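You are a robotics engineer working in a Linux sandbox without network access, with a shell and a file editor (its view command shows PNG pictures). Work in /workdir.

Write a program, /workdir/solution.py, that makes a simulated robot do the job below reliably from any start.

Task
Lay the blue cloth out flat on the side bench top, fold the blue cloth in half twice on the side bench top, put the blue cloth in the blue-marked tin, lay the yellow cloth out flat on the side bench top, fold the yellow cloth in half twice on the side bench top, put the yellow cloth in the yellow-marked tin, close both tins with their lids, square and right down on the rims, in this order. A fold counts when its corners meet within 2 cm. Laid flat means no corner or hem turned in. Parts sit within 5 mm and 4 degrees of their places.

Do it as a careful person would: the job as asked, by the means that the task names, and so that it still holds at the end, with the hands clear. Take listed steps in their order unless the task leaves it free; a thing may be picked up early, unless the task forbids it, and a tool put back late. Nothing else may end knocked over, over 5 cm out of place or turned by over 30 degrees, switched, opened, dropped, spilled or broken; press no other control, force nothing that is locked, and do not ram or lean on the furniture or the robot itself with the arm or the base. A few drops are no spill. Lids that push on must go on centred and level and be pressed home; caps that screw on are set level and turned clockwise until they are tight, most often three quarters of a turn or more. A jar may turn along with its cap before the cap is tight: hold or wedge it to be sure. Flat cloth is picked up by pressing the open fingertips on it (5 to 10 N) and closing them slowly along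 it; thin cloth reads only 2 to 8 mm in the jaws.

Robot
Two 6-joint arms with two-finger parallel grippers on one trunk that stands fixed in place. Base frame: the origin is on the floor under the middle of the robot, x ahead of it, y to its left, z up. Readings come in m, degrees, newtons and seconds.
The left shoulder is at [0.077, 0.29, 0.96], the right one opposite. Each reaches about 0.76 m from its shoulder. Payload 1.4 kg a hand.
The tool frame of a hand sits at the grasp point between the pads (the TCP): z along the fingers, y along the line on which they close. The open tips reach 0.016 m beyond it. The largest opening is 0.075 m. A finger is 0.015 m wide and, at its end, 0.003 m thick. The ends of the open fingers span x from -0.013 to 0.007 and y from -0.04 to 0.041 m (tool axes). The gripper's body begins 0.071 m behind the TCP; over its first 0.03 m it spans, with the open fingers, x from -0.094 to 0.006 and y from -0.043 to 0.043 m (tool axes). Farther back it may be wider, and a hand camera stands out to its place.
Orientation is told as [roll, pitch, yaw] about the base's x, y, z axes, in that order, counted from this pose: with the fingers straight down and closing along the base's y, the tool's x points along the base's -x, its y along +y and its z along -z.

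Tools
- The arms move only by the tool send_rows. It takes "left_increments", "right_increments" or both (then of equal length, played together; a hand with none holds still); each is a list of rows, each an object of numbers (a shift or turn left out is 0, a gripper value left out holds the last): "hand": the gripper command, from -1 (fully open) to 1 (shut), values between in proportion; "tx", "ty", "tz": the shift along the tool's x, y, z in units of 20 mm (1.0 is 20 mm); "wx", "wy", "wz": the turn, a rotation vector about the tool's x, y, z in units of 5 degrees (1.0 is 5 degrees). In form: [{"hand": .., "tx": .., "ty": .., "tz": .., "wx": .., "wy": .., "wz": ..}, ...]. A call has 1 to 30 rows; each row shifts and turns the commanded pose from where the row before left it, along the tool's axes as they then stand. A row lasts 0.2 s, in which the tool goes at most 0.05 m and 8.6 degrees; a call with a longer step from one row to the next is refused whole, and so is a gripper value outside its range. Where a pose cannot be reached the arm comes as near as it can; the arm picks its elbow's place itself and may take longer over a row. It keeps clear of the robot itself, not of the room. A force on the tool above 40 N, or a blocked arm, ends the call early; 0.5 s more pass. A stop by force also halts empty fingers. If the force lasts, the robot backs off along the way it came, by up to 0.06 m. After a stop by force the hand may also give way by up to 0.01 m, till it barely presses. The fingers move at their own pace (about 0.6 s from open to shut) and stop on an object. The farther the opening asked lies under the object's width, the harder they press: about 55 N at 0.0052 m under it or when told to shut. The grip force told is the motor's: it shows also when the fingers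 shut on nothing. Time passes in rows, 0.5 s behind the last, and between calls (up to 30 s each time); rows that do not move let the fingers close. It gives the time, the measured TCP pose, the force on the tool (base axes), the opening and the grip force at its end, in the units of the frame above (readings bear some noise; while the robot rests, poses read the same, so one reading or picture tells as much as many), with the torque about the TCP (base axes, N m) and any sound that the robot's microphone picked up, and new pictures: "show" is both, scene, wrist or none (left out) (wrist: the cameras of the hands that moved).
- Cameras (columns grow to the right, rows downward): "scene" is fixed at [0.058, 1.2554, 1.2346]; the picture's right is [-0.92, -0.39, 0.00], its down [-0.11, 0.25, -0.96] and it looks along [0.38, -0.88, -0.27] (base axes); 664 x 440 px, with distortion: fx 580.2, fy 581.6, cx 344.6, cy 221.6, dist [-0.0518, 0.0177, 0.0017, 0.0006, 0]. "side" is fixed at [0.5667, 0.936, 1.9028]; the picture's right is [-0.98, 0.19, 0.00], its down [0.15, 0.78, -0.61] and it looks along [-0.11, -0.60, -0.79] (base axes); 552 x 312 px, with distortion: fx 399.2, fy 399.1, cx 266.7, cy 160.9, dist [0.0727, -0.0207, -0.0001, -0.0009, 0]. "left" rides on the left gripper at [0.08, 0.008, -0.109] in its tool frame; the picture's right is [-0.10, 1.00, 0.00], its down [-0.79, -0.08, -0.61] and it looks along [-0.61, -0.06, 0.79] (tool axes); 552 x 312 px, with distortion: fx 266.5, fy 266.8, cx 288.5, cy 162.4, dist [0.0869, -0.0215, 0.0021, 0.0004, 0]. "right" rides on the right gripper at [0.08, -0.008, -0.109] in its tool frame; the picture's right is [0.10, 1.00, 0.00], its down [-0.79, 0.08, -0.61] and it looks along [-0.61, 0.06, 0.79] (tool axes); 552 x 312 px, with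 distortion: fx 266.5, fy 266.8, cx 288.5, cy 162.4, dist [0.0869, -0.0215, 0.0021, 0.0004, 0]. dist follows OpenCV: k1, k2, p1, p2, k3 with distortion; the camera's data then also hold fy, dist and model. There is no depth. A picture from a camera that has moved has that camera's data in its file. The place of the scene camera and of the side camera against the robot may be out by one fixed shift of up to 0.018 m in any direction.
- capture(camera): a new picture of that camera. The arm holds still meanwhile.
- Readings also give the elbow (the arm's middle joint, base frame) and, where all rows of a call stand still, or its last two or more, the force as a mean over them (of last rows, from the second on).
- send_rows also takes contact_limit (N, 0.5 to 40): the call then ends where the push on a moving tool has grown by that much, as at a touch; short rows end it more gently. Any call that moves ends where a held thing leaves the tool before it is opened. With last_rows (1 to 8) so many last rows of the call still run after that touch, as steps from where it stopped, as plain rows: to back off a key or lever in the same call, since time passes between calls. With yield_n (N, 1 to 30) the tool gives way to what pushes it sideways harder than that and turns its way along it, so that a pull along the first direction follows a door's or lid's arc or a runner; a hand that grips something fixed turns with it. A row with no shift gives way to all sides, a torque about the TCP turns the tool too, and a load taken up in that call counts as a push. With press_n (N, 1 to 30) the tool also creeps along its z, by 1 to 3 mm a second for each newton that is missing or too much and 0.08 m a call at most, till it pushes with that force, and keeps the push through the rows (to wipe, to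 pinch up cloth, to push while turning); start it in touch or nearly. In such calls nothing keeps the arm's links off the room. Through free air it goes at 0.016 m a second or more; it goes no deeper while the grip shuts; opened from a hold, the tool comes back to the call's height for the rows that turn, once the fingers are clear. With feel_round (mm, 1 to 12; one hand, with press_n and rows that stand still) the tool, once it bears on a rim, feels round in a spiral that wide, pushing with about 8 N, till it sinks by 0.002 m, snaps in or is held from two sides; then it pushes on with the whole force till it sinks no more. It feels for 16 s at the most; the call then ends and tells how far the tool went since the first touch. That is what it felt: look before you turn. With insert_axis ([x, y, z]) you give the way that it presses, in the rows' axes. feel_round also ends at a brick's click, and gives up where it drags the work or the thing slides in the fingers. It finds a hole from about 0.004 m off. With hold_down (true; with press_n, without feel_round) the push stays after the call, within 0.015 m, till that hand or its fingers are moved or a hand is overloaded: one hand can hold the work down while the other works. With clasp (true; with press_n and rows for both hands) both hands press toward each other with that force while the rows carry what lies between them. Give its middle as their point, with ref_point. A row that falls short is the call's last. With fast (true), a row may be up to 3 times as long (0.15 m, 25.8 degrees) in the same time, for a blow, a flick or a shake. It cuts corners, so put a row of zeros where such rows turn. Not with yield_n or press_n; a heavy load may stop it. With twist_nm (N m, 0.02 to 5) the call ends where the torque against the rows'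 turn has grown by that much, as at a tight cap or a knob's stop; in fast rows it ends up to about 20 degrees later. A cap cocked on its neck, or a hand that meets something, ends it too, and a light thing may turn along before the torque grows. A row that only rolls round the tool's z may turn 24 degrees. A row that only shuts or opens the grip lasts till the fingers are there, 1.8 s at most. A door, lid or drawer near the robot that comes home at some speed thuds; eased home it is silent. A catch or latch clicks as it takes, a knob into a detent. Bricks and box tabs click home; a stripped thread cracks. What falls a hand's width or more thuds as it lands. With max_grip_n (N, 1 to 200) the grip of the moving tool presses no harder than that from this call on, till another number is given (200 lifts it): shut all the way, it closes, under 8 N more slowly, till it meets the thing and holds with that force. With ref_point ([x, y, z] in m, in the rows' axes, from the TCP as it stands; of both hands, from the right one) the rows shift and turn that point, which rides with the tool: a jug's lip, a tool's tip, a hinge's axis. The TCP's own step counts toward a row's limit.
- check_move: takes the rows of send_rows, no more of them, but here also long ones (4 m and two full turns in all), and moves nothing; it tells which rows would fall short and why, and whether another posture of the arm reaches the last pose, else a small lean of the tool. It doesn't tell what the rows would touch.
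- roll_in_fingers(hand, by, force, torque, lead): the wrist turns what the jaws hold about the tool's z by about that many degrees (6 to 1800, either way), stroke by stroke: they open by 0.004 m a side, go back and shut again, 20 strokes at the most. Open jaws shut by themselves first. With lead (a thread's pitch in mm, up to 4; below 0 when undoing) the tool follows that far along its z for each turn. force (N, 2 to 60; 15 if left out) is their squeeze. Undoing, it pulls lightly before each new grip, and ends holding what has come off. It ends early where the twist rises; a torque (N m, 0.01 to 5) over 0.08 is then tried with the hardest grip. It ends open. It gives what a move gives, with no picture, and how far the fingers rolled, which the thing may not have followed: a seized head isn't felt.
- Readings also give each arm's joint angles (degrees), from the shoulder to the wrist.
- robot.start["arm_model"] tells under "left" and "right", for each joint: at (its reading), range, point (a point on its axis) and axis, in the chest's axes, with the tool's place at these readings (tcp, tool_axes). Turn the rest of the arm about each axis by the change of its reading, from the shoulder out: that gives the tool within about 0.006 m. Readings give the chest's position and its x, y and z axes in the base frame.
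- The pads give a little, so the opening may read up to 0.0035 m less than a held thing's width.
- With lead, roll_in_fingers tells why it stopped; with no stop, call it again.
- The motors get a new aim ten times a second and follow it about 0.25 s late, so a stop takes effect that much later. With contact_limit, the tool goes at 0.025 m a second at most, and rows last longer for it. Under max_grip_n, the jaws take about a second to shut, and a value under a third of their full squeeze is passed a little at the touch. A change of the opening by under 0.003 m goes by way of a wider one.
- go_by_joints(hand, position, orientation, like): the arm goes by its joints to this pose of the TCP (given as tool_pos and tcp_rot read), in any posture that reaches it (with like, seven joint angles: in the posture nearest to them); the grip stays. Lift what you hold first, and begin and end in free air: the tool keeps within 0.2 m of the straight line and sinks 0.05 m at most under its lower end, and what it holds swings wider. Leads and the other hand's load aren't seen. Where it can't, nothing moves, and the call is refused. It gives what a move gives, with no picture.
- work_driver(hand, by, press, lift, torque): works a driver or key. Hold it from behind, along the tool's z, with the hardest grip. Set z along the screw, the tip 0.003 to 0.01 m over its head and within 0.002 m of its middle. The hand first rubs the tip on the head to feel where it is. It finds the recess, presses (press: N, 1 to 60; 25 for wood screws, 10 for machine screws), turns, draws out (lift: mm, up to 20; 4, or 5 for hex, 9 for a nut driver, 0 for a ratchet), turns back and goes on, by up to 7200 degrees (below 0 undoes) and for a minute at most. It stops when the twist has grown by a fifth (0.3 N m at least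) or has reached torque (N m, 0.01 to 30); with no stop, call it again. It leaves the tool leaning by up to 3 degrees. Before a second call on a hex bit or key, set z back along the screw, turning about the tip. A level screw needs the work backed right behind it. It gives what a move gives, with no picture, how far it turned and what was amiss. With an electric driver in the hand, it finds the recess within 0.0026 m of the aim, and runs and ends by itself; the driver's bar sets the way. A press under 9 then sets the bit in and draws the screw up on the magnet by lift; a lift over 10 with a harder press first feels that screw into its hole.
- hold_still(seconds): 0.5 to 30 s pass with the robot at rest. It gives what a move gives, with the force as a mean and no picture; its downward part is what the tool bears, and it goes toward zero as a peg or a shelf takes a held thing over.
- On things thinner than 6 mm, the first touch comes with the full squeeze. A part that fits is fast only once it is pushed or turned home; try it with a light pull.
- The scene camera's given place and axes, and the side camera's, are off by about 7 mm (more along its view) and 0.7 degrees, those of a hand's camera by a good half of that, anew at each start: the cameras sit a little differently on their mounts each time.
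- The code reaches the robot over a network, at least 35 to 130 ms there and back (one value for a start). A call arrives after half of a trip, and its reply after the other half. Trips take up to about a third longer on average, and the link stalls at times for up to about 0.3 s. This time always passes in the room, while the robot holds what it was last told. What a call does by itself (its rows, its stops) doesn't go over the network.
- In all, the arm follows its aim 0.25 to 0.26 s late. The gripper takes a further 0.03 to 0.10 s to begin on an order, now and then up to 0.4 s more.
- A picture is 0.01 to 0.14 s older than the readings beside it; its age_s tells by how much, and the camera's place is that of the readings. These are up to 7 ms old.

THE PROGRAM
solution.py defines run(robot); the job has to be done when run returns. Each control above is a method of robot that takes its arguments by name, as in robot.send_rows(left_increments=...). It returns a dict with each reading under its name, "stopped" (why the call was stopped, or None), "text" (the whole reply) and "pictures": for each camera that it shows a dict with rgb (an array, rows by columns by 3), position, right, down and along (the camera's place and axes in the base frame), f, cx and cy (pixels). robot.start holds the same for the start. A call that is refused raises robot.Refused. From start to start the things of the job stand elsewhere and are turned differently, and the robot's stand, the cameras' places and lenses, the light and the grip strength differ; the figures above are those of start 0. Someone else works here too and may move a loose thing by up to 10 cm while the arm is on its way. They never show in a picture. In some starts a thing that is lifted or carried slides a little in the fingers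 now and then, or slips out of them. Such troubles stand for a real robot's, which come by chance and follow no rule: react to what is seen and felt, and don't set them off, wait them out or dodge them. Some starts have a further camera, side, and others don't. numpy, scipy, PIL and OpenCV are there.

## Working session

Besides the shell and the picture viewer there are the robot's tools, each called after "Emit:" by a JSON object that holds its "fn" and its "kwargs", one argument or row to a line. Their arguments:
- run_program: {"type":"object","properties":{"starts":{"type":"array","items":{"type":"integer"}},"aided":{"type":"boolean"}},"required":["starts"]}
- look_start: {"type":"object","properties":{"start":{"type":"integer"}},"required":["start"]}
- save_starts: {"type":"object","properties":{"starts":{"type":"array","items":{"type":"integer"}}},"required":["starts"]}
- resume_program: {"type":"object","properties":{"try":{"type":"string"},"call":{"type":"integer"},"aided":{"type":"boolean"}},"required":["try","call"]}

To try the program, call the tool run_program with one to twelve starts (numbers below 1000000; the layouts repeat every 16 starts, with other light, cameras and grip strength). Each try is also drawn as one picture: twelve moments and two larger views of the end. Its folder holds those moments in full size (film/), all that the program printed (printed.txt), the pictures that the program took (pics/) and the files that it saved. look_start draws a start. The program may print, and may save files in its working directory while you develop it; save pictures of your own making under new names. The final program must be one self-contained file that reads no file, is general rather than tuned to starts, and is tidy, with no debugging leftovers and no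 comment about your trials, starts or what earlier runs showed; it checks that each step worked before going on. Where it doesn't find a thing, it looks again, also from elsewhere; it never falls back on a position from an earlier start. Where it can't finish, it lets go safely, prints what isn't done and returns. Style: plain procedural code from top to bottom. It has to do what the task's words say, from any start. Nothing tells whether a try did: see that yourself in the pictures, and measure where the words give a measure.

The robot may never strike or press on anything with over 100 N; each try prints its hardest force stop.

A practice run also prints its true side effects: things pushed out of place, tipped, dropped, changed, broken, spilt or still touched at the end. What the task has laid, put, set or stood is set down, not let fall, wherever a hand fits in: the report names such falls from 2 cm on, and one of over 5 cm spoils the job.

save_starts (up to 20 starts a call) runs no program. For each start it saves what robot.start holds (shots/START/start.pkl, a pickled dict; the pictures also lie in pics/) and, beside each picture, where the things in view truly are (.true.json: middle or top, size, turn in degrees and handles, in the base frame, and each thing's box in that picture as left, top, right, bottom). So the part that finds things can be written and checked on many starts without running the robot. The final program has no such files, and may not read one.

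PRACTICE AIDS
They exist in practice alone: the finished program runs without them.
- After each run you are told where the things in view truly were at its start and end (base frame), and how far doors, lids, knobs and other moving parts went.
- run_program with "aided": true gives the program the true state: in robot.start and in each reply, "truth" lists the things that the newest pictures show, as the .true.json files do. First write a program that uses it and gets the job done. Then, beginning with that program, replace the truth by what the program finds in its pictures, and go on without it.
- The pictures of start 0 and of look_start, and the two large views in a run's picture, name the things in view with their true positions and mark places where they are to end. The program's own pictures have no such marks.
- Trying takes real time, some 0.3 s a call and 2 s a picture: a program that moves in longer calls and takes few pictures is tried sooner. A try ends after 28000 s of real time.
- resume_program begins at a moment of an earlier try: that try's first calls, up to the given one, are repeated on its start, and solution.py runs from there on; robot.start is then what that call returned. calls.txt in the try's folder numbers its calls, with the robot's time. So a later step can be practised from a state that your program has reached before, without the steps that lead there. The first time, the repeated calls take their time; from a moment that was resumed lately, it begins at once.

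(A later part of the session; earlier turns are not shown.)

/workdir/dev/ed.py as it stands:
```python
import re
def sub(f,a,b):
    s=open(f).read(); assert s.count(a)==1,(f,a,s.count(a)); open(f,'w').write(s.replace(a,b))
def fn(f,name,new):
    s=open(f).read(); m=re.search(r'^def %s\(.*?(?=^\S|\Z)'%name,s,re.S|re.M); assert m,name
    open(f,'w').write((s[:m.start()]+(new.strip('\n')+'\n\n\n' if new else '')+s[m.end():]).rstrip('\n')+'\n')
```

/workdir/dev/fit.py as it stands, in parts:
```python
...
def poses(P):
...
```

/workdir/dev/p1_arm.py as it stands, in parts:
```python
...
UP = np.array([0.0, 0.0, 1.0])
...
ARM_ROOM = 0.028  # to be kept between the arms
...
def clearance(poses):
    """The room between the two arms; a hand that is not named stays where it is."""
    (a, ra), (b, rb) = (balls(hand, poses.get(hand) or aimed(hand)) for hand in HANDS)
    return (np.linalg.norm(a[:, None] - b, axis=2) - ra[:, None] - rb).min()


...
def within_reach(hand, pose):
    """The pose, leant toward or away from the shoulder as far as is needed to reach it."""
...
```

```bash
cd /workdir/dev && cat p5_flat.py p6_fold.py x_flat.py
```

```text
# ---------------------------------------------------------------- laying flat

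ROUNDS = 14
SPANS = np.array([[[0, 3], [1, 2]], [[0, 1], [3, 2]], [[0, 2], [1, 3]]])  # between corners: across, along and diagonal


def shake(plan, middle, kind):
    offsets = {1: [(0.06, 0), (-0.06, 0)] * 5, 2: [(0, 0.13), (0, 0.13), (0, 0)] * 4, 3: ([(0.05, 0)] * 2 + [(-0.05, 0)] * 2) * 3}[kind]
    route = [apart(edge_at(plan, middle + overhang(plan) + [ahead, 0], CLOTH + 0.05 + up)) for ahead, up in offsets + [(0, 0)]]
    return play({hand: [poses[hand] for poses in route] for hand in HANDS}, rest=10, free=False, fast=True)


def spread(plan, middle, flip=False, kind=0):
    """Lift the cloth by the held edge and lay it down, trailing behind that edge; flip turns it over."""
    way = np.array([-plan["way"] if flip else plan["way"], 0])
    first, last = middle - way * (CLOTH / 2 + 0.07), middle + way * (CLOTH / 2 - 0.035)
    first[0] = max(first[0], STATE["near"] - 0.03, ARMS["left"]["base"][0] + 0.18)
    if kind and not (hang(plan, middle, CLOTH + 0.05) and shake(plan, middle, kind)):
        return False
    if not ((carry([edge_at(plan, first + overhang(plan), CLOTH + 0.03)], rest=3) if kind else hang(plan, first, CLOTH + 0.03))
            and HUNG(plan) and carry([edge_at(plan, spot + overhang(plan), height) for spot, height in (
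            (first + way * 0.01, 0.215), (first + way * 0.06, 0.19), (first + way * 0.12, 0.155), (last - way * 0.01, 0.03),
            (last + way * 0.006, 0.018), (last, 0.004))], stride=0.02)):
        return False
    DEV("laid")
    release({hand: (plan["rotations"][hand] @ grip["rotation"].T @ np.r_[unit(grip["bite"][0] - grip["bite"][1]), 0])[:2]
             * (0 if flip else 0.7 * PINCH_GAP) for hand, grip in plan["grips"].items()}, push=0 if flip else 5)
    return True


def draw_out(colour, shape):
    """Lift the heap by a corner, or else by a tip of it, and trail it over the free part of the bench."""
    corners, (vertices, bend) = find_corners(shape), find_vertices(shape)
    options = [(grip["cost"] + 2 * (k not in corners) + (not shape["hem"][k]) + STATE["chance"].uniform(0, 0.7)
                + tried_before(grip["target"]), grip)
               for k in list(vertices[bend[vertices] > 0]) + list(range(0, len(bend), 80))
               for grip in find_grips("left", shape, shape["outline"][k])]
    if not options:
        return False
    grip = min(options, key=lambda option: option[0])[1]
    STATE["tried"].append(grip["target"])
    if not pinch(colour, {"left": grip}):
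        return False
    tail, head = work_spot(colour) + [0.05, -0.1], work_spot(colour) + [-0.04, 0.17]
    rotation = attitude(np.clip(yaw_of(aimed("left")[1]), -50 * DEG, 20 * DEG))
    top = tip_pose(tail, 0.33, rotation)
    up = [here("left", 0.05), here("left", 0.2, (shape["middle"] - grip["target"]) / 2), straight(here("left", 0.33), top, 2)[0], top]
    down = [tip_pose(tail + (head - tail) * part, height, rotation) for part, height in ((0.2, 0.25), (0.9, 0.03), (1, 0.008))]
    if not (carry([{"left": pose} for pose in up], stride=0.03, rest=3) and carry([{"left": pose} for pose in down])):
        return False
    release({"left": unit(head - tail) * PINCH_GAP / 2})
    return True


def tried_before(target):
    """The extra cost of a target for the attempts that have just failed near it."""
    return 1.5 * sum(distance(target, tried) < 0.03 for tried in STATE["tried"])


def rated_edges(shape):
    """Pairs of outline points to spread the cloth by, the best first: ends of a hem, or tips far apart."""
    outline, corners, (vertices, bend) = shape["outline"], find_corners(shape), find_vertices(shape)
    pairs = []
    for first, last in find_hems(shape):
        length = (last - first) % len(outline) * 0.001
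        if 0.13 < length < 1.1 * CLOTH:
            loose = [k not in corners for k in (first, last)]
            pairs.append((max(CLOTH - length, 0) / 0.025 + 1.5 * sum(loose), first, last, (CLOTH - length) * (loose[1] - loose[0])))
    for a, b in itertools.combinations(vertices[bend[vertices] > 0], 2):
        if distance(outline[a], outline[b]) > 0.16:
            pairs.append((10 - 8 * distance(outline[a], outline[b]) + sum(k not in corners for k in (a, b)), a, b, 0))
    return sorted([(cost + STATE["chance"].uniform(0, 0.7) + tried_before(outline[a]) + tried_before(outline[b]),
                    outline[a], outline[b], *rest) for cost, a, b, *rest in pairs], key=lambda edge: edge[0])


def find_quad(shape):
    """Corners of the four-sided figure that fits the outline: near right, far right, far left, near left."""
    outline = shape["outline"]
    middle, _, angle = cv2.minAreaRect(outline.astype(np.float32))
    sides = []
    for normal in wrap(angle * DEG, np.pi / 2) + np.array([2, 3, 0, 1]) * np.pi / 2:
        out, along = (outline - middle) @ toward(normal), (outline - middle) @ toward(normal + np.pi / 2)
        sides.append(fit_line(outline[out.max() - out < np.minimum(along.max() - np.abs(along) - 0.01, out.max())]))
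    return np.array([meeting(sides[k], sides[(k + 1) % 4]) for k in range(4)])


def off_outline(shape, points):
    return np.linalg.norm(shape["outline"] - points[:, None], axis=2).min(1)


def corner_indices(shape):
    """Indices of the outline's farthest points along its diagonals: near right, far right, far left, near left."""
    quad = find_quad(shape)
    return [(shape["outline"] @ diagonal(quad, k)).argmax() for k in range(4)]


def diagonal(quad, k):
    return unit(unit(quad[k] - quad[k - 1]) + unit(quad[k] - quad[(k + 1) % 4]))


def outline_corners(shape):
    return shape["outline"][corner_indices(shape)]


def tip_angle(colour, shape, tip, out):
    """The angle of the outline at a corner that points this way, in the view that shows it best."""
    def merit(view):
        way = view["place"] - above(tip, 0)
        shown = sample(view, ~grown(ARMS[view["hand"]]["fingers"], 9), grid(tip - out * 0.015, 0.04, 0.004)).mean()
        return shown ** 8 * way[2] / (way @ way) ** 2

    near = cloth_shape([max(shape["views"], key=merit)], colour, tip, 0.075, 0.002, 0.0007)
    if near is None:
        return np.pi
    reach = np.where(np.linalg.norm(near["outline"] - tip, axis=1) < 0.03, near["outline"] @ out, -1)
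    steps = reach.argmax() + np.arange(-25, 26)
    outline = np.roll(near["outline"], -round(steps[reach.take(steps, mode="wrap") > reach.max() - 0.005].mean()), 0)
    return np.arccos(unit(outline[6:13].mean(0) - outline[0]) @ unit(outline[-12:-5].mean(0) - outline[0]) * 0.9999)


def tucked_corners(colour, shape):
    """For each corner of a spread cloth, whether it is turned in: it is blunt then, or shows no seams."""
    quad, corners = find_quad(shape), corner_indices(shape)
    seams = np.array([min(shape["seam"].take(k + way * np.arange(8, 30), mode="wrap").mean() for way in (1, -1)) for k in corners])
    angles = np.array([tip_angle(colour, shape, shape["outline"][k], diagonal(quad, n)) for n, k in enumerate(corners)])
    print("flat? area %.2f hem %.2f %.1f" % (shape["area"] / CLOTH ** 2, shape["hem"].mean(), along_ring(shape["seam"], 12).min()),
          np.round(slack(shape).ravel() * 1e3), np.round(angles / DEG), np.round(seams, 1))
    return (angles > 145 * DEG) | (seams < 0.5)


def slack(shape):
    """By how much the corners are too close together, for each of the SPANS."""
    ends = outline_corners(shape)[SPANS]
    return CLOTH * np.sqrt([[1], [1], [2]]) - np.linalg.norm(ends[:, :, 0] - ends[:, :, 1], axis=2)


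def stances(hand, spots, other):
    """Lists of poses in which the hand presses its shut fingertips on the spots, leaning away from the other place."""
    base, found = ARMS[hand]["base"], []
    far = max(spots, key=lambda spot: distance(spot, base))
    for yaw, lean in itertools.product((0, -45, 45, -90, 90), (0, 16, 32)):
        upright = tip_pose(far, 0.01, attitude(heading(far - base[:2]) + yaw * DEG))
        rotation = within_reach(hand, leant(upright, lean * DEG, heading(other - spots[0])))[1]
        poses = [tip_pose(spot, 0, rotation) for spot in spots]
        if all(leeway(hand, pose) > 0 and clear_of_tins(pose) for pose in poses):
            found.append((np.arccos(min(-rotation[2, 2], 1)) + abs(yaw) * DEG / 6, poses))
    return found


def put_down(hand, pose, push):
    """Bring the shut fingertips down on a place and press."""
    high, low = (within_reach(hand, (pose[0] + up * UP, pose[1])) for up in (0.07, 0.018))
    if not (travel({hand: high}, gaps={hand: 0}) and move({hand: low}, stride=0.02, rest=2)):
        return False
    settle({hand: low}, 0.003)
    return play({hand: straight(aimed(hand), pose, 4) + [pose] * 2}, push=[0, 0, 0, 0, push / 2, push], free=False)


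def stroke(lines, push):
    """Press a hand's shut fingertips on the start of each of two lines and draw them along, both at once."""
    for line in lines:
        while in_tins(line[1], 0.022) and distance(*line) > 0.004:
            line[1] += unit(line[0] - line[1]) * 0.004
    options = [(a[0] + b[0], dict(zip(hands, (a[1], b[1])))) for hands in (HANDS, HANDS[::-1]) for a, b in
               itertools.product(stances(hands[0], lines[0], lines[1][0]), stances(hands[1], lines[1], lines[0][0]))]
    for _, poses in sorted(options, key=lambda option: option[0]):
        if all(clearance({hand: (first[0] + up * UP, first[1]) for (hand, (first, _)), up in zip(poses.items(), (0, lift))})
               > ARM_ROOM + 0.012 for lift in (0, 0.07)):
            if all(put_down(hand, first, push) for hand, (first, _) in poses.items()):
                play({hand: straight(*ends, 5) for hand, ends in poses.items()}, push=push, rest=2, free=False)
                print("  stroked", *[(hand[0], np.round(tip_of(a)[:2], 2), round(distance(a[0], b[0]) * 1e3), fingers(hand, tip_of(a)[:2], unit(b[0] - a[0])[:2]).split("inner")[1][:-7]) for hand, (a, b) in poses.items()])
            rise(HANDS, 0.03, stride=0.015)
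            return rise(HANDS, CLEAR, gaps=dict.fromkeys(HANDS, PINCH_GAP))
    print("no stance")
    return False


def stretch(shape):
    """Draw apart the pairs of corners between which the cloth is slackest."""
    corners, quad, short = outline_corners(shape), find_quad(shape), slack(shape)
    worst = short.max(1).argmax()
    for ends, length in zip(SPANS[worst], short[worst]):
        if length > 0.004:
            spots = [corners[k] - diagonal(quad, k) * 0.014 for k in ends]
            stroke([[a, a + unit(a - b) * (length / 2 + 0.016)] for a, b in (spots, spots[::-1])], 4)


def respread(colour, shape, edges, **manner):
    """Spread the cloth by the best of these edges, or draw it out with one hand where two can't hold it."""
    plan = plan_hold(shape, edges)
    if plan is None:
        done = draw_out(colour, shape)
    else:
        print("plan: way", plan["way"], "cost %.1f" % plan["cost"], "yaws", np.round(plan["yaws"] / DEG), manner)
        STATE["tried"] += [grip["target"] for grip in plan["grips"].values()]
        done = pinch_both(colour, plan) and spread(plan, work_spot(colour) + [0, plan["shift"]], **manner)
    set_down(colour)
    if done:
        STATE["cloths"][colour], STATE["tried"] = around(work_spot(colour), 0.16), []
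    return done


def lay_flat(colour):
    """Spread and stretch the cloth until it lies flat; return its footprint, or None."""
    stretches, kinds = 0, [1, 2, 3]
    for _ in range(ROUNDS):
        park(["right"])
        shape = survey_cloth(colour)
        DEV("state")
        if shape is None:
            return None
        edges, kind = rated_edges(shape)[:8], 0
        if shape["area"] > 0.8 * CLOTH ** 2:
            tucked, corners = tucked_corners(colour, shape), outline_corners(shape)
            if tucked.any() and not kinds:
                return EAR(colour, shape, tucked)
            if not tucked.any() and slack(shape).max() < 0.006 + 0.0015 * stretches:
                if along_ring(shape["seam"], 12).min() > 0.3:
                    return shape
            elif not tucked.any() and stretches < 3:
                stretch(shape)
                stretches += 1
                continue
            edges = [(cost + 4, *rest) for cost, *rest in edges[:3]] + [
                (4 * tucked[ends].sum() + STATE["chance"].uniform(0, 1) + sum(map(tried_before, corners[ends])), *corners[ends], 0)
                for ends in SPANS[:2].reshape(4, 2)]
            kind = kinds.pop(0) if tucked.any() and shape["area"] > 0.88 * CLOTH ** 2 else 0
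        stretches = 0
        respread(colour, shape, edges, kind=kind)
    return None


# ---------------------------------------------------------------- folding

def side_middle(shape, ends):
    """The point of the outline that lies half way between two corners."""
    return shape["outline"][np.linalg.norm(shape["outline"] - ends[:, None], axis=2).max(0).argmin()]


def first_fold(colour, shape):
    """Lift the cloth by the middles of its side hems, so that it hangs doubled, and lay it down with the corners trailing."""
    corners, grips = outline_corners(shape), {}
    for hand, ends in zip(HANDS, (corners[[3, 2]], corners[[0, 1]])):
        yaw = heading(ends[1] - ends[0]) - SIDE[hand] * np.pi / 2
        grips[hand] = make_grip(hand, shape, side_middle(shape, ends), yaw, 15, margin=0.007)
    if not (all(grips.values()) and pinch(colour, grips)):
        return False
    plan = dict(line=toward(np.pi / 2), rotations={hand: turn((-SIDE[hand] * np.pi / 2 - grip["yaw"]) * UP) @ grip["rotation"]
                                                   for hand, grip in grips.items()})
    middle = work_spot(colour, CLOTH / 2, 0.04)
    STATE["cloths"][colour] = around(middle, 0.13)
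    route = ((-0.145, 0.135), (-0.14, 0.115), (-0.055, 0.085), (0.005, 0.03), (0.023, 0.012), (0.035, 0.008))
    if not (hang(plan, middle + [route[0][0], 0], route[0][1]) and [rep("hang")]
            and carry([edge_at(plan, middle + [ahead, 0], up) for ahead, up in route[1:]], stride=0.012)):
        return False
    slip_off(dict.fromkeys(HANDS, np.array([0.025, 0])))
    rep("fold1")
    return True


def second_fold(colour, shape):
    """Lift the doubled cloth by a wide, firm pinch in its middle, which takes both layers, and lay it down to the right."""
    corners = outline_corners(shape)
    hem, crease = side_middle(shape, corners[[0, 3]]), side_middle(shape, corners[[1, 2]])
    yaw = heading(corners[3] - corners[0]) - np.pi / 2
    grip = make_grip("left", shape, hem + (crease - hem) * V["part"] + toward(yaw + np.pi / 2) * V["aside"], yaw, gap=0.064, push=12)
    if not (grip and pinch(colour, {"left": grip})):
        return False
    rep("pinched")
    look("left")
    middle, rotation = work_spot(colour, CLOTH / 2, 0.04) - [0.035, 0.01], turn(-yaw * UP) @ grip["rotation"]
    STATE["cloths"][colour] = around(middle + [0.02, 0], 0.09)
    route = [{"left": leant(tip_pose(middle + [0, aside], up, rotation), roll * DEG, np.pi / 2)} for aside, up, roll in (
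        (0.11, 0.125, 0), (0.105, 0.1, 0), (0.03, 0.068, 15), (-0.01, 0.03, 35), (-0.03, 0.01, 45),
        (-0.05, 0.026, 45), (-0.07, 0.05, 40), (-0.07, 0.09, 10))]
    if not (carry([{"left": here("left", 0.125)}, route[0]], stride=0.015, rest=2) and [rep("hang")] and carry(route[1:5], stride=0.012, rest=1)):
        return False
    move({"left": here("left", 0.016)}, gaps={"left": 0.02}, rest=2, free=False)
    carry(route[5:], stride=0.012)
    rep("fold2")
    return True


def scoop_up(colour, grip):
    """Scoop the folded cloth up by its edge with the right hand, until no layer is left behind."""
    for _ in range(3):
        if not pinch(colour, {"right": grip}):
            return False
        outer, inner = grip["bite"]
        inward = unit(inner - outer)
        rep("pinched")
        if not carry([{"right": here("right", 0.05, inward * 0.02)}], stride=0.012, rest=2):
            return False
        view = look("right")
        strip = np.array([[above(outer + inward * depth - toward(grip["yaw"]) * back, 0.001) for depth in np.arange(0.012, 0.034, 0.002)]
                          for back in np.arange(-0.02, 0.04, 0.002)])
        cloth, bare = (sample(view, mask, strip).mean() for mask in cloth_and_ground(view, colour))
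        print("left behind: cloth %.2f bare %.2f gap %.1f" % (cloth, bare, STATE["reply"]["right_finger_gap"] * 1e3))
        if cloth < 0.25 * bare:
            return True
        carry([{"right": tip_pose(inner + inward * 0.006, 0.005, grip["rotation"])}], stride=0.012)
        release({"right": -inward * 0.015})
    return False


def stow(colour, shape):
    """Take the folded cloth by its last fold and trail it into its tin."""
    corners, tin = find_quad(shape), STATE["tins"][colour]
    yaw, square = heading(corners[1] - corners[0]), heading(STATE["tins"]["yellow"] - STATE["tins"]["blue"])
    lean = next((lean for lean in range(0, 43, 3) if leeway("right", tip_pose(tin, 0.01, attitude(square, lean * DEG))) > 0), 0)
    park(["left"])
    grip = make_grip("right", shape, corners[0] + V["f4"] * (corners[1] - corners[0]), yaw, lean, layers=4, push=V["p4"], hover=0.03)
    if not (grip and scoop_up(colour, grip)):
        return False
    ends = (shape["outline"] - grip["bite"][1]) @ toward(yaw)
    spot = tin - toward(square) * (ends.min() + ends.max()) / 2
    rotation = turn((square - yaw) * UP) @ grip["rotation"]
    route = [{"right": tip_pose(spot + toward(square + np.pi / 2) * aside, up, rotation)} for aside, up in (
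        (0.12, 0.15), (0.06, 0.145), (0.055, 0.105), (0.02, 0.08), (-0.005, 0.058), (-0.027, 0.032), (-0.038, 0.012))]
    if not carry([{"right": here("right", 0.1, [0, 0.02])}, {"right": here("right", 0.15, [0, 0.02])}] + route[:2], stride=0.02, rest=3):
        return False
    rep("hang")
    look("right")
    if not carry(route[2:], stride=0.01, rest=1):
        return False
    rep("in")
    slip_off({"right": toward(square - np.pi / 2) * 0.014})
    rep("stowed")
    print("tin", np.round(tin * 1e3))
    return True

ROUNDS=11
def HUNG(plan):
    DEV('hung'); return True
def EAR(colour,shape,tucked):
    STATE['shape']=shape; mark('ear'); c=outline_corners(shape)
    if not respread(colour,shape,[(4*tucked[e].sum(),*c[e],0) for e in SPANS[:2].reshape(4,2)],flip=True): return None
    for n,push in enumerate((0,3,None)):
        park(['right']); STATE['shape']=shape=survey_cloth(colour); DEV('state'); q=find_quad(shape); c=outline_corners(shape); tucked_corners(colour,shape)
        A=[tip_angle(colour,shape,c[k],diagonal(q,k)) for k in range(4)]; k=int(np.argmax(A)); d=diagonal(q,k); e=q[k]+d*((c[k]-q[k])@d)
        if n==0: mark('flipped')
        if push is None or A[k]<145*DEG: break
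        pin,a,b=e-d*.17,e-d*.026,e+d*.025
        O=sorted([(x[0]+2*y[0],h,x[1][0],y[1]) for h in HANDS for x,y in itertools.product(stances(OTHER[h],[pin],a),stances(h,[a,b],pin))],key=lambda o:o[0])
        for _,h,held,(f,l) in O:
            if all(clearance({OTHER[h]:held,h:(p[0]+u*UP,p[1])})>ARM_ROOM+.012 for p,u in ((f,0),(f,.07),(l,0))):
                if put_down(OTHER[h],held,12) and put_down(h,f,push):
                    play({h:straight(f,l,10)},push=push,rest=2,free=False); print('swept',k,h,fingers(h,e,d))
                for x in (h,OTHER[h]): rise([x],.03,stride=.015)
                rise(HANDS,CLEAR,gaps=dict.fromkeys(HANDS,PINCH_GAP)); break
def extent(shape):
    print('extent',np.round(np.array(cv2.minAreaRect(shape['outline'].astype(np.float32))[1])*1e3),'area %.2f'%(shape['area']/CLOTH**2))
def chain_of(colour):
    STATE['colour']=colour; print('COLOUR',colour,V)
    STATE['shape']=shape=lay_flat(colour); mark('flat')
    if shape is None or not first_fold(colour,shape): return
    park(['right']); STATE['shape']=shape=survey_cloth(colour); mark('fold1'); extent(shape)
    if not second_fold(colour,shape): return
    STATE['shape']=shape=survey_cloth(colour); mark('fold2'); extent(shape)
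    if not stow(colour,shape): return
    views_of('right',around(STATE['tins'][colour],0.08),2,True); mark('stowed'); del STATE['cloths'][colour]
    return True
V=dict(part=(.33,.4)[START%2],aside=(0,.003)[START//2%2],f4=(.35,.45)[START//4%2],p4=(9,12)[START%2])
def run(robot):
    begin(robot); chain_of(COLOURS[START//16%2])
```

```bash
cd /workdir/dev && cat p7_lids.py rec.py build.py mock.py L
```

```text
# ---------------------------------------------------------------- seeing tins and lids

LID, LID_TOP, SKIRT = 0.177, 0.01, 0.008
KNOB = 0.026  # height of the knob's head over the lid's lower edge
RIM, TIN_PITCH = 0.17, 0.182


def edge_map(views, points):
    """How much paler each point is than its surroundings, as a mean over the views."""
    total, count = 0, 0
    for view in views:
        clear = shrunk(sample(view, ~grown(ARMS[view["hand"]]["fingers"], 7), points) > 0.99, 3).astype(np.float32)
        pale = sample(view, np.log(view["rgb"][..., 2] + 10.0), points) * clear
        total += np.clip(pale - cv2.GaussianBlur(pale, (0, 0), 4) / (cv2.GaussianBlur(clear, (0, 0), 4) + 1e-3), -0.25, 0.25) * clear
        count += clear
    return total / np.maximum(count, 1)


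def square_sides(yaw, side, offsets, outs):
    """Points (out, side, point, xy) along the sides of a row of squares, moved outward by each of outs."""
    ticks = np.arange(-0.42, 0.421, 0.02)[:, None] * side
    return np.array([[np.vstack([toward(way) * (side / 2 + out) + toward(way + np.pi / 2) * ticks + toward(yaw) * offset
                                 for offset in offsets]) for way in yaw + np.arange(4) * np.pi / 2] for out in outs])


def fit_squares(views, middle, yaws, reach, height, side, offsets=(0.0,)):
    """Middle, yaw and the four sides' contrasts of a row of pale squares at this height, within reach of a place."""
    extent, found = 0.75 * side + max(offsets), []
    points = grid(middle, extent + reach, 0.002, height)
    edges, half = edge_map(views, points), int(extent / 0.002)
    for yaw in yaws:
        pattern = np.zeros((2 * half + 1, 2 * half + 1), np.float32)
        for band, sign in zip(square_sides(yaw, side, offsets, (-0.002, 0.002)), (1, -1)):
            np.add.at(pattern, tuple(np.round(band.reshape(-1, 2) / 0.002).astype(int).T + half), sign)
        _, contrast, _, (column, row) = cv2.minMaxLoc(cv2.matchTemplate(edges, pattern, cv2.TM_CCORR))
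        found.append((contrast, yaw, points[row + half, column + half, :2]))
    _, rough, middle = max(found, key=lambda fit: fit[0])
    points, outs, found = grid(middle, extent + 0.01, MAP_STEP, height), np.arange(-0.0065, 0.0066, 0.0005), []
    edges = edge_map(views, points)
    for yaw in rough + np.arange(-2, 2.1, 0.25) * DEG:
        cells = (middle + square_sides(yaw, side, offsets, outs) - points[0, 0, :2]) / MAP_STEP
        profile = ndimage.map_coordinates(edges, np.moveaxis(cells, -1, 0), order=1).mean(2)
        steps = profile[:-6] - profile[6:]
        out, weight = outs[steps.argmax(0) + 3], np.clip(steps.max(0) - 0.05, 1e-6, 0.1)
        shift = ((out * weight)[:2] - (out * weight)[2:]) / (weight[:2] + weight[2:])
        found.append((middle + turn(yaw * UP)[:2, :2] @ shift, yaw, steps.max(0)))
    return max(found, key=lambda fit: fit[2].sum())


def find_knobs(view):
    """Pixels of the heads of the black knobs that stand on something grey."""
    bright, clear = view["rgb"].max(2), ~grown(ARMS[view["hand"]]["fingers"], 7)
    dark = bright < 0.45 * cv2.morphologyEx(bright, cv2.MORPH_CLOSE, box(61))
    grey = ~dark & ~tint(view, "blue") & (view["rgb"][..., 2] > 0.66 * bright)
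    pixels = []
    for blob in blobs(closed(dark, 3) & clear, 80):
        depth = cv2.distanceTransform(np.pad(blob, 1).astype(np.uint8), cv2.DIST_L2, 5)[1:-1, 1:-1]
        pixel = np.argwhere(depth > 0.8 * depth.max()).mean(0)[::-1]
        head = above(on_level(view, pixel, KNOB)[0], KNOB)
        size = depth.max() / view["f"] * ((head - view["place"]) @ view["axes"][:, 2])
        ring = np.array([[above(spot, LID_TOP) for spot in around(head, radius)] for radius in (0.04, 0.05, 0.06)])
        if 0.008 < size < 0.02 and sample(view, grey & clear, ring).mean() > max(0.8 * sample(view, clear & ~blob, ring).mean(), 0.35):
            pixels.append(pixel)
    return pixels


def find_lids(views):
    """Middle, yaw and height over the bench of each lid whose knob shows in two of the views."""
    lids, bases = [], np.arange(-0.012, 0.07, 0.002)
    tracks = [np.vstack([on_level(view, pixel, base + KNOB) for base in bases]) for view in views for pixel in find_knobs(view)]
    for track in tracks:
        same = np.array([other for other in tracks if np.linalg.norm(other - track, axis=1).min() < 0.01])
        level = same.var(0).sum(1).argmin()
        knob, base = same[:, level].mean(0), bases[level] * (bases[level] > 0.011)
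        if len(same) > 1 and STATE["near"] < knob[0] < STATE["far"] and all(distance(knob, lid[0]) > 0.06 for lid in lids):
            spot, yaw, contrasts = fit_squares(views, knob, np.arange(-45, 45, 2) * DEG, 0.012, base + LID_TOP, LID)
            print("lid", np.round(knob * 1e3), np.round((spot - knob) * 1e3, 1), "%.0f" % (bases[level] * 1e3), len(same), contrasts)
            if np.sort(contrasts)[1] > (0.04 if base else 0.1):
                lids.append((knob if base else spot, yaw, base))
    return lids


def seek_lid(colour):
    """Look for the tin's lid where it was last, then all round the tins; the far tin gets the far lid."""
    middle, views = np.mean(list(STATE["tins"].values()), axis=0), []
    guess = STATE["lids"].get(colour, middle + [0.14 if colour == "yellow" else -0.1, -0.21])
    for spot in [guess, guess] + [middle + shift for shift in ([0.1, -0.25], [-0.1, -0.25], [0, 0], [0, 0.22])]:
        views += views_of("right", np.vstack([around(spot, 0.13), around(spot, 0.04)]), 3)
        lids = [lid for lid in find_lids(views[-6:]) if all(distance(lid[0], STATE["tins"][other]) > 0.04 for other in STATE["closed"])
                and (distance(lid[0], guess) < 0.13 or spot is not guess)]
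        if lids:
            return min(lids, key=lambda lid: distance(lid[0], guess))
    return None


def locate_tins():
    """Find the tins' rims anew, since the pair may have been moved; tell whether they were found."""
    for radius in (0.11, 0.2):
        a, b = (STATE["tins"][colour] for colour in COLOURS)
        views = views_of("right", np.vstack([around(a, radius), around(b, radius)]), 3)
        if views:
            middle, yaw, contrasts = fit_squares(views, (a + b) / 2, heading(b - a) + np.arange(-40, 41, 2) * DEG, 0.14,
                                                 TIN_HEIGHT, RIM, (-TIN_PITCH / 2, TIN_PITCH / 2))
            print("tins moved", np.round((middle - (a + b) / 2) * 1e3, 1), "%.1f" % (wrap(yaw - heading(b - a)) / DEG), contrasts)
            if np.sort(contrasts)[1] > 0.1:
                STATE["tins"] = {colour: middle + toward(yaw) * way * TIN_PITCH / 2 for colour, way in zip(COLOURS, (-1, 1))}
                return True
    return False


def tins_yaw():
    return wrap(heading(STATE["tins"]["yellow"] - STATE["tins"]["blue"]), np.pi / 2)


# ---------------------------------------------------------------- closing the tins

def composed(frame, pose):
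    """A pose given within a frame, in the frame's own parent."""
    return frame[0] + frame[1] @ pose[0], frame[1] @ pose[1]


def inverse(pose):
    return -pose[1].T @ pose[0], pose[1].T


def lid_route(colour):
    """Poses of a lid that hooks its outer corner over the tin, is drawn against it and comes down level."""
    tin, yaw = STATE["tins"][colour], tins_yaw()
    outward = unit(unit(tin - STATE["tins"][COLOURS[colour == "blue"]]) - toward(yaw + np.pi / 2))
    return [(above(tin + outward * out, TIN_HEIGHT + up), turn(tilt * DEG * np.cross(UP, np.r_[outward, 0])) @ turn(yaw * UP))
            for out, up, tilt in ((0.014, 0.035, 0), (0.014, 0.016, 4), (0.014, 0.002, 4), (-0.014, 0.001, 4), (-0.014, -0.004, 2),
                                  (-0.01, -0.006, 0), (0, -0.006, 0), (-0.002, -SKIRT, 0))]


def knob_grip(lid, goals):
    """The most upright pose of the right hand on the lid's knob, in the lid's frame, with which it reaches the goals too."""
    out = heading(lid[0] + goals[-1][0] - 2 * ARMS["right"]["base"]) - heading(lid[1][:, 0]) / 2
    options = []
    for lean in np.arange(0, 49, 2) * DEG:
        rotation = attitude(out, lean)
        grip = (KNOB + 0.005) * UP + rotation[:, 0] * 0.001, rotation
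        options.append((min(leeway("right", composed(pose, grip)) for pose in [lid, (lid[0] + 0.07 * UP, lid[1])] + goals), grip))
        if options[-1][0] > 4 * DEG:
            break
    return max(options, key=lambda option: option[0])[1]


def holds_knob():
    return 0.008 < STATE["reply"]["right_finger_gap"] < 0.035


def take_lid(spot, yaw, base, goals):
    """Grip the lid by its knob and lift it above the tins; return the grip, or None."""
    lid = above(spot, base), turn(yaw * UP)
    grip = knob_grip(lid, goals)
    pose = composed(lid, grip)
    back = pose[0] - 0.035 * pose[1][:, 2] + 0.025 * UP
    if not (travel({"right": within_reach("right", (back + 0.03 * UP, pose[1]))}, gaps={"right": OPEN})
            and move({"right": (back, pose[1])}, rest=2)):
        return None
    view = look("right")
    print("knob", [np.round((on_level(view, pixel, base + KNOB)[0] - spot) * 1e3, 1) for pixel in find_knobs(view)], "lean %.0f" % (np.arccos(-grip[1][2, 2] * 0.99999) / DEG), "leeway %.1f" % (leeway("right", pose) / DEG))
    if all(distance(on_level(view, pixel, base + KNOB)[0], spot) > 0.012 for pixel in find_knobs(view)):
        print("the lid isn't where it was seen")
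        return None
    move({"right": pose}, stride=0.015, gaps={"right": 0.05}, rest=2)
    settle({"right": pose}, 0.0015)
    if not (play({"right": [aimed("right")] * 5}, gaps={"right": [0.042, 0.034, 0.028, 0.022, 0]}, rest=2) and holds_knob()):
        return None
    grip = composed(inverse(lid), measured("right"))
    lifted = move({"right": composed((above(spot, TIN_HEIGHT + 0.035), lid[1]), grip)}, stride=0.015)
    return grip if lifted and holds_knob() else None


def put_lid(grip, route):
    """Carry the held lid along the route and press it down at its end; tell whether it stayed in the fingers."""
    poses = [composed(lid, grip) for lid in route]
    if not (move({"right": poses[0]}, stride=0.02) and move({"right": poses[1]}, stride=0.006, rest=2) and holds_knob()):
        return False
    settle({"right": poses[1]}, 0.002)
    path = [pose for a, b in zip(poses[1:], poses[2:]) for pose in straight(a, b, 5) + [b]]
    return play({"right": path + path[-1:] * 3}, push=[0] * len(path) + [3, 6], rest=2, free=False) and holds_knob()


def leave_lid():
    """Open the fingers and draw the hand back from the knob."""
    position, rotation = measured("right")
    play({"right": [(position, rotation)]}, gaps={"right": [0, 0, 0.026, 0.034, 0.05]}, rest=5)
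    move({"right": within_reach("right", (position - 0.03 * rotation[:, 2] + 0.03 * UP, rotation))}, stride=0.015)


def press_lid_home(colour):
    """Press on the lid's four corners; tell whether they are level and right down."""
    heights, top = [], TIN_HEIGHT - SKIRT + LID_TOP
    spots = [STATE["tins"][colour] + 0.088 * toward(tins_yaw() + angle * DEG) for angle in (-135, -45, 45, 135)]
    farthest = max(spots, key=lambda spot: distance(spot, ARMS["right"]["base"]))
    rotation = within_reach("right", tip_pose(farthest, top, attitude(heading(np.mean(spots, axis=0) - ARMS["right"]["base"][:2]))))[1]
    for spot in spots:
        over, down = (within_reach("right", tip_pose(spot, top + up, rotation)) for up in (0.022, 0))
        move({"right": over}, stride=0.025, gaps={"right": 0.01}, rest=1)
        play({"right": straight(over, down, 5)}, push=[0, 0, 0, 0, 0, 3, 6], rest=4, free=False)
        flex = 0.018 * distance(spot, ARMS["right"]["base"]) ** 2  # of the pressing arm, which its motors don't see
        heights.append(tip_of(measured("right"))[2] + flex - STATE["bench_z"] - top)
        move({"right": over}, stride=0.012)
    print("lid corners", np.round(np.array(heights) * 1e3, 1))
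    return np.ptp(heights) < 0.0037 and -0.006 < np.mean(heights) < 0.0068


def close_tin(colour):
    """Put the tin's lid on; a lid that doesn't come to sit right is laid on the bench and taken up anew."""
    for _ in range(16):
        lid = locate_tins() and seek_lid(colour)
        if not lid:
            return False
        spot, yaw, base = lid
        spare = np.mean(list(STATE["tins"].values()), axis=0) + [-0.06, 0.21]
        to_bench = [(above(spare, up), np.eye(3)) for up in (TIN_HEIGHT + 0.035, 0.03, 0.015, 0)]
        route = to_bench if base else lid_route(colour)
        grip = take_lid(spot, yaw, base, route)
        put = grip is not None and put_lid(grip, route)
        if grip is not None and not put and holds_knob():
            rise(["right"], TIN_HEIGHT + 0.035 + KNOB)
            route, put = to_bench, put_lid(grip, to_bench)
        STATE["lids"][colour] = measured("right")[0][:2]
        if ARMS["right"]["gap"] == 0:
            leave_lid()
        if put and route is not to_bench and press_lid_home(colour):
            STATE["closed"].append(colour)
            return True
    return False

# ================= DEV ONLY =================
import os, pickle, time, sys, traceback, builtins, copy
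REC = dict(views=[], calls=[], notes=[])
START = int(os.getcwd().split('start')[-1].split('_')[0]) if 'start' in os.getcwd() else -1
_T0 = time.time()
def print(*a, **k):
    with open('log.txt', 'a') as f:
        builtins.print('[%d %.0fs %.0fr]' % (len(REC['calls']), STATE['reply']['time'] if 'reply' in STATE else 0, time.time() - _T0), *a, file=f)
np.set_printoptions(precision=3, suppress=True, linewidth=200)
class Rec:
    def __init__(s, robot): s.r = robot; s.start = robot.start; s.Refused = robot.Refused
    def __getattr__(s, name):
        def call(**k):
            try: out = getattr(s.r, name)(**k)
            except s.r.Refused:
                print('refused',name); raise
            REC['calls'].append(dict(name=name, out={a: b for a, b in out.items() if a not in ('pictures', 'text', 'truth')}, cmd={h:ARMS[h]['command'] for h in ARMS},by=[f.name for f in traceback.extract_stack()[-6:-1]]))
            if name == 'capture': REC['truth'] = out.get('truth')
            for line in out['text'].splitlines():
                if 'sound' in line or 'heard' in line or 'short' in line: print('   >>', line[:200])
            return out
        return call
_look = look
def keep(v, tag):
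    d = {k: x for k, x in v.items() if k != 'rgb'}
    d.update(png=cv2.imencode('.png', v['rgb'])[1], tag=tag, colour=STATE.get('colour'), truth=REC.get('truth'), call=len(REC['calls']), time=STATE['reply']['time']); v['id'] = d['id'] = len(REC['views']); REC['views'].append(d)
def look(hand, tag=None):
    v = _look(hand); v['truth'] = REC.get('truth')
    keep(v, tag or '/'.join(f.name for f in traceback.extract_stack()[-4:-1] if f.name[0] != '<')); return v
def snap(cam, tag=''):
    v = dict(STATE['robot'].capture(camera=cam)['pictures'][cam]); v['hand'] = cam; keep(v, tag); return v
def truth(name, cam='side', tag=None):
    for c in (cam, 'scene'):
        if c not in STATE['robot'].start['pictures'] and c == 'side' and not REC.get('resumed'): continue
        if tag: snap(c, tag)
        else: STATE['robot'].capture(camera=c)
        t = [t for t in REC['truth'] or [] if t['name'] == name]
        if t: return t if 'lid' in name else t[0]
def mark(name):
    STATE['reply'] = STATE['robot'].hold_still(seconds=0.5)
    n = len(REC['calls']) + REC.get('base', 0)
    pickle.dump(dict(ARMS=ARMS, STATE={k: v for k, v in STATE.items() if k not in ('robot', 'survey')}, n=n), open(f'mark_{n}.pkl', 'wb')); print('MARK', name, n)
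def restore(robot, path):
    d = pickle.load(open('/workdir/runs/' + path, 'rb')); ARMS.update(d['ARMS']); STATE.update(d['STATE'], robot=robot); STATE.setdefault('tried',[]); STATE.setdefault('lids',{}); STATE.setdefault('closed',[]); REC.update(base=d['n'], resumed=True)
def dump():
    print('cpu %.0f'%time.process_time())
    pickle.dump(dict(REC, ARMS=ARMS, STATE={k: v for k, v in STATE.items() if k not in ('robot', 'survey')}), open('data.pkl', 'wb'))
def frame_fix(robot):
    T={t['name']:t for t in robot.start.get('truth') or []}
    if 'blue-marked tin' not in T or 'yellow-marked tin' not in T: return
    a,b=(np.array(T[c+'-marked tin']['top'][:2]) for c in COLOURS); p,q=(STATE['tins'][c] for c in COLOURS)
    R=turn(UP*(heading(q-p)-heading(b-a)))[:2,:2]; STATE['fix']=(R,(p+q)/2-R@(a+b)/2)
def mine(P):
    P=np.array(P,float); R,t=STATE['fix']; return np.concatenate([P[...,:2]@R.T+t,P[...,2:]-0.73],-1)
def DEV(tag,grip=None):
    t=truth(STATE['colour']+' cloth',tag=None if grip is not None else tag,cam='side' if grip is not None else 'scene') if 'fix' in STATE else None
    c=np.full((4,3),np.nan) if t is None else mine(t['own_corners'])
    if grip is not None:
        d=np.linalg.norm(c[:,:2]-grip['target'],axis=1); r=STATE['reply']
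        print('  pinch',tag,np.round(grip['target'],2),'yaw %.0f lean %.0f'%(grip['yaw']/DEG,np.arccos(-grip['rotation'][2,2]*.99999)/DEG),'corner',d.argmin(),'off %.0f'%(d.min()*1e3),fingers(tag,grip['bite'][1] if grip['layers'] else np.mean(grip['bite'],0),unit(grip['bite'][1]-grip['bite'][0])))
    elif t is not None and tag!='taut': print(tag,'open',t['lies_open'],'top %.0f'%((t['top_z']-.73)*1e3),'sides',np.round(np.linalg.norm(c-np.roll(c,1,0),axis=1)*1e3),'diag',np.round(np.linalg.norm(c[:2]-c[2:],axis=1)*1e3),'z',np.round(c[:,2]*1e3))
    return t
_cloth_shape=cloth_shape
def cloth_shape(views,*a,**k):
    s=_cloth_shape(views,*a,**k); REC.setdefault('shapes',[]).append(([v.get('id') for v in views],a,k,sys._getframe(1).f_code.co_name)); return s
def begin(robot):
    set_up(robot); calibrate(); frame_fix(robot); find_bench(STATE['survey']); park(['right']); search_bench(); print('bench',STATE['near'],STATE['far'],{c:o.mean(0) for c,o in STATE['cloths'].items()}); mark('cal')
def rep(tag):
    n=STATE['colour']+' cloth'; t=truth(n,cam='scene',tag=tag) or truth(n) or truth(n,cam='right')
    if not t: return print(tag,'no truth')
    c=mine(t['own_corners'])*1e3; d=np.linalg.norm(c[:,None]-c,axis=2); I=lambda v:str(np.round(v).astype(int).tolist()).replace(' ','')
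    if d.max()>130:
        P=min([((0,1),(3,2)),((0,3),(1,2))],key=lambda P:d[P[0]]+d[P[1]]); P=sorted(P,key=lambda p:-c[p[0],1]); s='pairs '+' '.join('%.0f %s+%s'%(d[p],I(c[p[0]]),I(c[p[1]]-c[p[0]])) for p in P)
    else: s='all %.0f at %s %s'%(d.max(),I(c.mean(0)[:2]),I(c-np.r_[c.mean(0)[:2],0]))
    print(tag,s,'top %.0f'%((t['top_z']-.73)*1e3),t.get('lies_open'),*[I((tip_of(measured(h))-above([0,0],0))*1e3)+'%.1f'%(STATE['reply'][h+'_finger_gap']*1e3) for h in HANDS if ARMS[h]['gap']==0])
    return t
def MARK(plan):
    STATE['plan']=plan; rep('pinched'); mark('pinched'); return True
def variant():
    import fcntl
    with open('/workdir/dev/queue.txt','r+') as f:
        fcntl.flock(f,fcntl.LOCK_EX); L=f.read().splitlines(); f.seek(0); f.truncate(); f.write('\n'.join(L[1:]))
    print('VARIANT',L[0]); return eval('dict(%s)'%L[0])
def fingers(hand,origin,inward):
    p=measured(hand); r=STATE['reply']; g=r[hand+'_finger_gap']; y=p[1][:,1]*np.sign(p[1][:2,1]@inward); t=tip_of(p)-above(origin,0)
    o,i=t-y*g/2,t+y*g/2; F=np.array(r[hand+'_contact_force']); T=np.array(r[hand+'_ft_torque'])
    return 'gap %.1f tilt %.1f outer %.0f,%.1f inner %.0f,%.1f F %.0f,%.0f T %.2f'%(g*1e3,np.arcsin(y[2])/DEG,o[:2]@inward*1e3,o[2]*1e3,i[:2]@inward*1e3,i[2]*1e3,F[:2]@inward,F[2],T[:2]@[inward[1],-inward[0]])
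def LREP(tag,grip,colour=None):
    lid=composed(measured('right'),inverse(grip)); T={}
    for cam in ('right','left'):
        STATE['robot'].capture(camera=cam)
        for t in REC['truth'] or []: T.setdefault(t['name'],[]).append(t)
        if 'square tin lid' in T and 'strapped tin pair' in T: break
    if 'square tin lid' not in T: return print(tag,'no truth')
    t=min(T['square tin lid'],key=lambda t:distance(mine(t['centre']),lid[0])); c=lid[0]+lid[1][:,2]*.0175-above([0,0],0); r=STATE['reply']
    s='%s true-mine %s yaw %.1f tilt %s gap %.1f F %s'%(tag,np.round((mine(t['centre'])-c)*1e3),wrap(t['yaw']*DEG+heading(STATE['fix'][0][:,0])-heading(lid[1][:,0]),np.pi/2)/DEG,t['tilt'],r['right_finger_gap']*1e3,np.round(r['right_contact_force']))
    if colour and 'strapped tin pair' in T:
        p=T['strapped tin pair'][0]; q=np.array(p['centre'][:2])+toward(p['yaw']*DEG+np.pi/2)*(.091 if colour=='yellow' else -.091)
        s+=' | off tin %s z %.0f yaw %.0f pair %s %s'%(np.round((t['centre'][:2]-q)*1e3),(t['centre'][2]-.7475)*1e3,wrap(t['yaw']-p['yaw'],90),p['centre'][:2],p['yaw'])
    print(s)
def restore_at(robot,run,n):
    d=pickle.load(open(f'/workdir/runs/{run}/data.pkl','rb')); ARMS.update(d['ARMS']); STATE.update(d['STATE'],robot=robot,reply=robot.start,tried=[]); REC.update(base=n,resumed=True)
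    k=n-d.get('base',0)
    while 'left_tool_pos' not in d['calls'][k-1]['out']: k-=1
    STATE['reply']=dict(d['calls'][k-1]['out'],text='')
    for h in HANDS: ARMS[h].update(command=d['calls'][k-1]['cmd'][h],going=np.zeros(6),gap=OPEN,adrift=False); take_reading(h)
    t=truth(STATE['colour']+' cloth'); c=mine(t['own_corners'])[:,:2]; STATE['cloths'][STATE['colour']]=around(c.mean(0),0.15)
import sys,glob
src=''.join(open(f).read() for f in sorted(glob.glob('/workdir/dev/p[0-9]_*.py')))
open('/workdir/dev/lib.py','w').write(src)
if len(sys.argv)>1 and sys.argv[1]=='lib': sys.exit()
if len(sys.argv)>1:
    src+=open('/workdir/dev/rec.py').read()+open(f'/workdir/dev/{sys.argv[1]}.py').read()+'''
_run = run
def run(robot):
    try: _run(Rec(robot))
    except Exception: print(traceback.format_exc()); builtins.print('CRASH', traceback.format_exc()[-300:])
    finally: dump()
'''
open('/workdir/solution.py','w').write(src.rstrip()+'\n'); compile(src,'s','exec')
# dry run of motion code with an ideal robot; shapes come from recorded marks
import sys,os,pickle; os.makedirs('/tmp/m_start0',exist_ok=True); os.chdir('/tmp/m_start0'); open('log.txt','w')
exec(open('/workdir/solution.py').read())
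class R:
    Refused=KeyError; start=dict(pictures={})
    def send_rows(s,**k):
        r=dict(STATE['reply'],stopped=None,text=''); n=0
        for h in HANDS:
            if h+'_increments' not in k: continue
            n=len(k[h+'_increments']); assert all(np.isfinite(list(x.values())).all() for x in k[h+'_increments'])
            p,m=chain(h,ARMS[h]['joints'])[1]; r[h+'_tool_pos']=p; r[h+'_tcp_rot']=Rotation.from_matrix(m@FINGERS_DOWN).as_euler('xyz',degrees=True); r[h+'_finger_gap']=max(ARMS[h]['gap'],.002)
            if leeway(h,aimed(h))<-DEG: print('LEEWAY',h,leeway(h,aimed(h))/DEG,[f.name for f in traceback.extract_stack()[-5:-1]])
        if clearance({})<.02: print('CLEAR',clearance({}))
        r['time']+=n*.2+.6; return r
    def hold_still(s,**k): return STATE['reply']
def approach(hand,colour,grip): return travel({hand:closing_pose(grip,0,.06)},gaps={hand:distance(*grip['bite'])}) and move({hand:closing_pose(grip,0,.02)})
truth=lambda *a,**k:None; look=lambda *a:None
def at(m): restore(R(),m); STATE['colour']=STATE.get('colour','blue'); return STATE['shape']
exec(sys.stdin.read())
builtins.print(open('log.txt').read())
#!/bin/bash
# L runprefix [grep -E pattern] [width]
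P="$1*"; [ -d /workdir/runs/$1 ] && P=$1; for d in /workdir/runs/$P; do echo "== $(basename $d)"; grep -v "MARK\|>>" $d/log.txt | grep -E "${2:-.}" | sed 's/ [0-9]*s [0-9]*r\]/]/g; s/np.float64//g; s/\. / /g; s/  */ /g; s/; the commanded pose.*//' | cut -c1-${3:-160}; done
```

```bash
cd /workdir/dev && python3 - <<'E'
from ed import *
sub('p5_flat.py','''        if all(clearance({hand: (first[0] + up * UP, first[1]) for (hand, (first, _)), up in zip(poses.items(), (0, lift))})
               > ARM_ROOM + 0.012 for lift in (0, 0.07)):''','''        if all(clearance({hand: within_reach(hand, (first[0] + up * UP, first[1])) for (hand, (first, _)), up in zip(poses.items(), lifts)})
               > ARM_ROOM + 0.012 for lifts in ((0, 0), (0, 0.07), (0.08, 0.08))):''')
E
python3 build.py x_flat && echo ok
```

```text
ok
```

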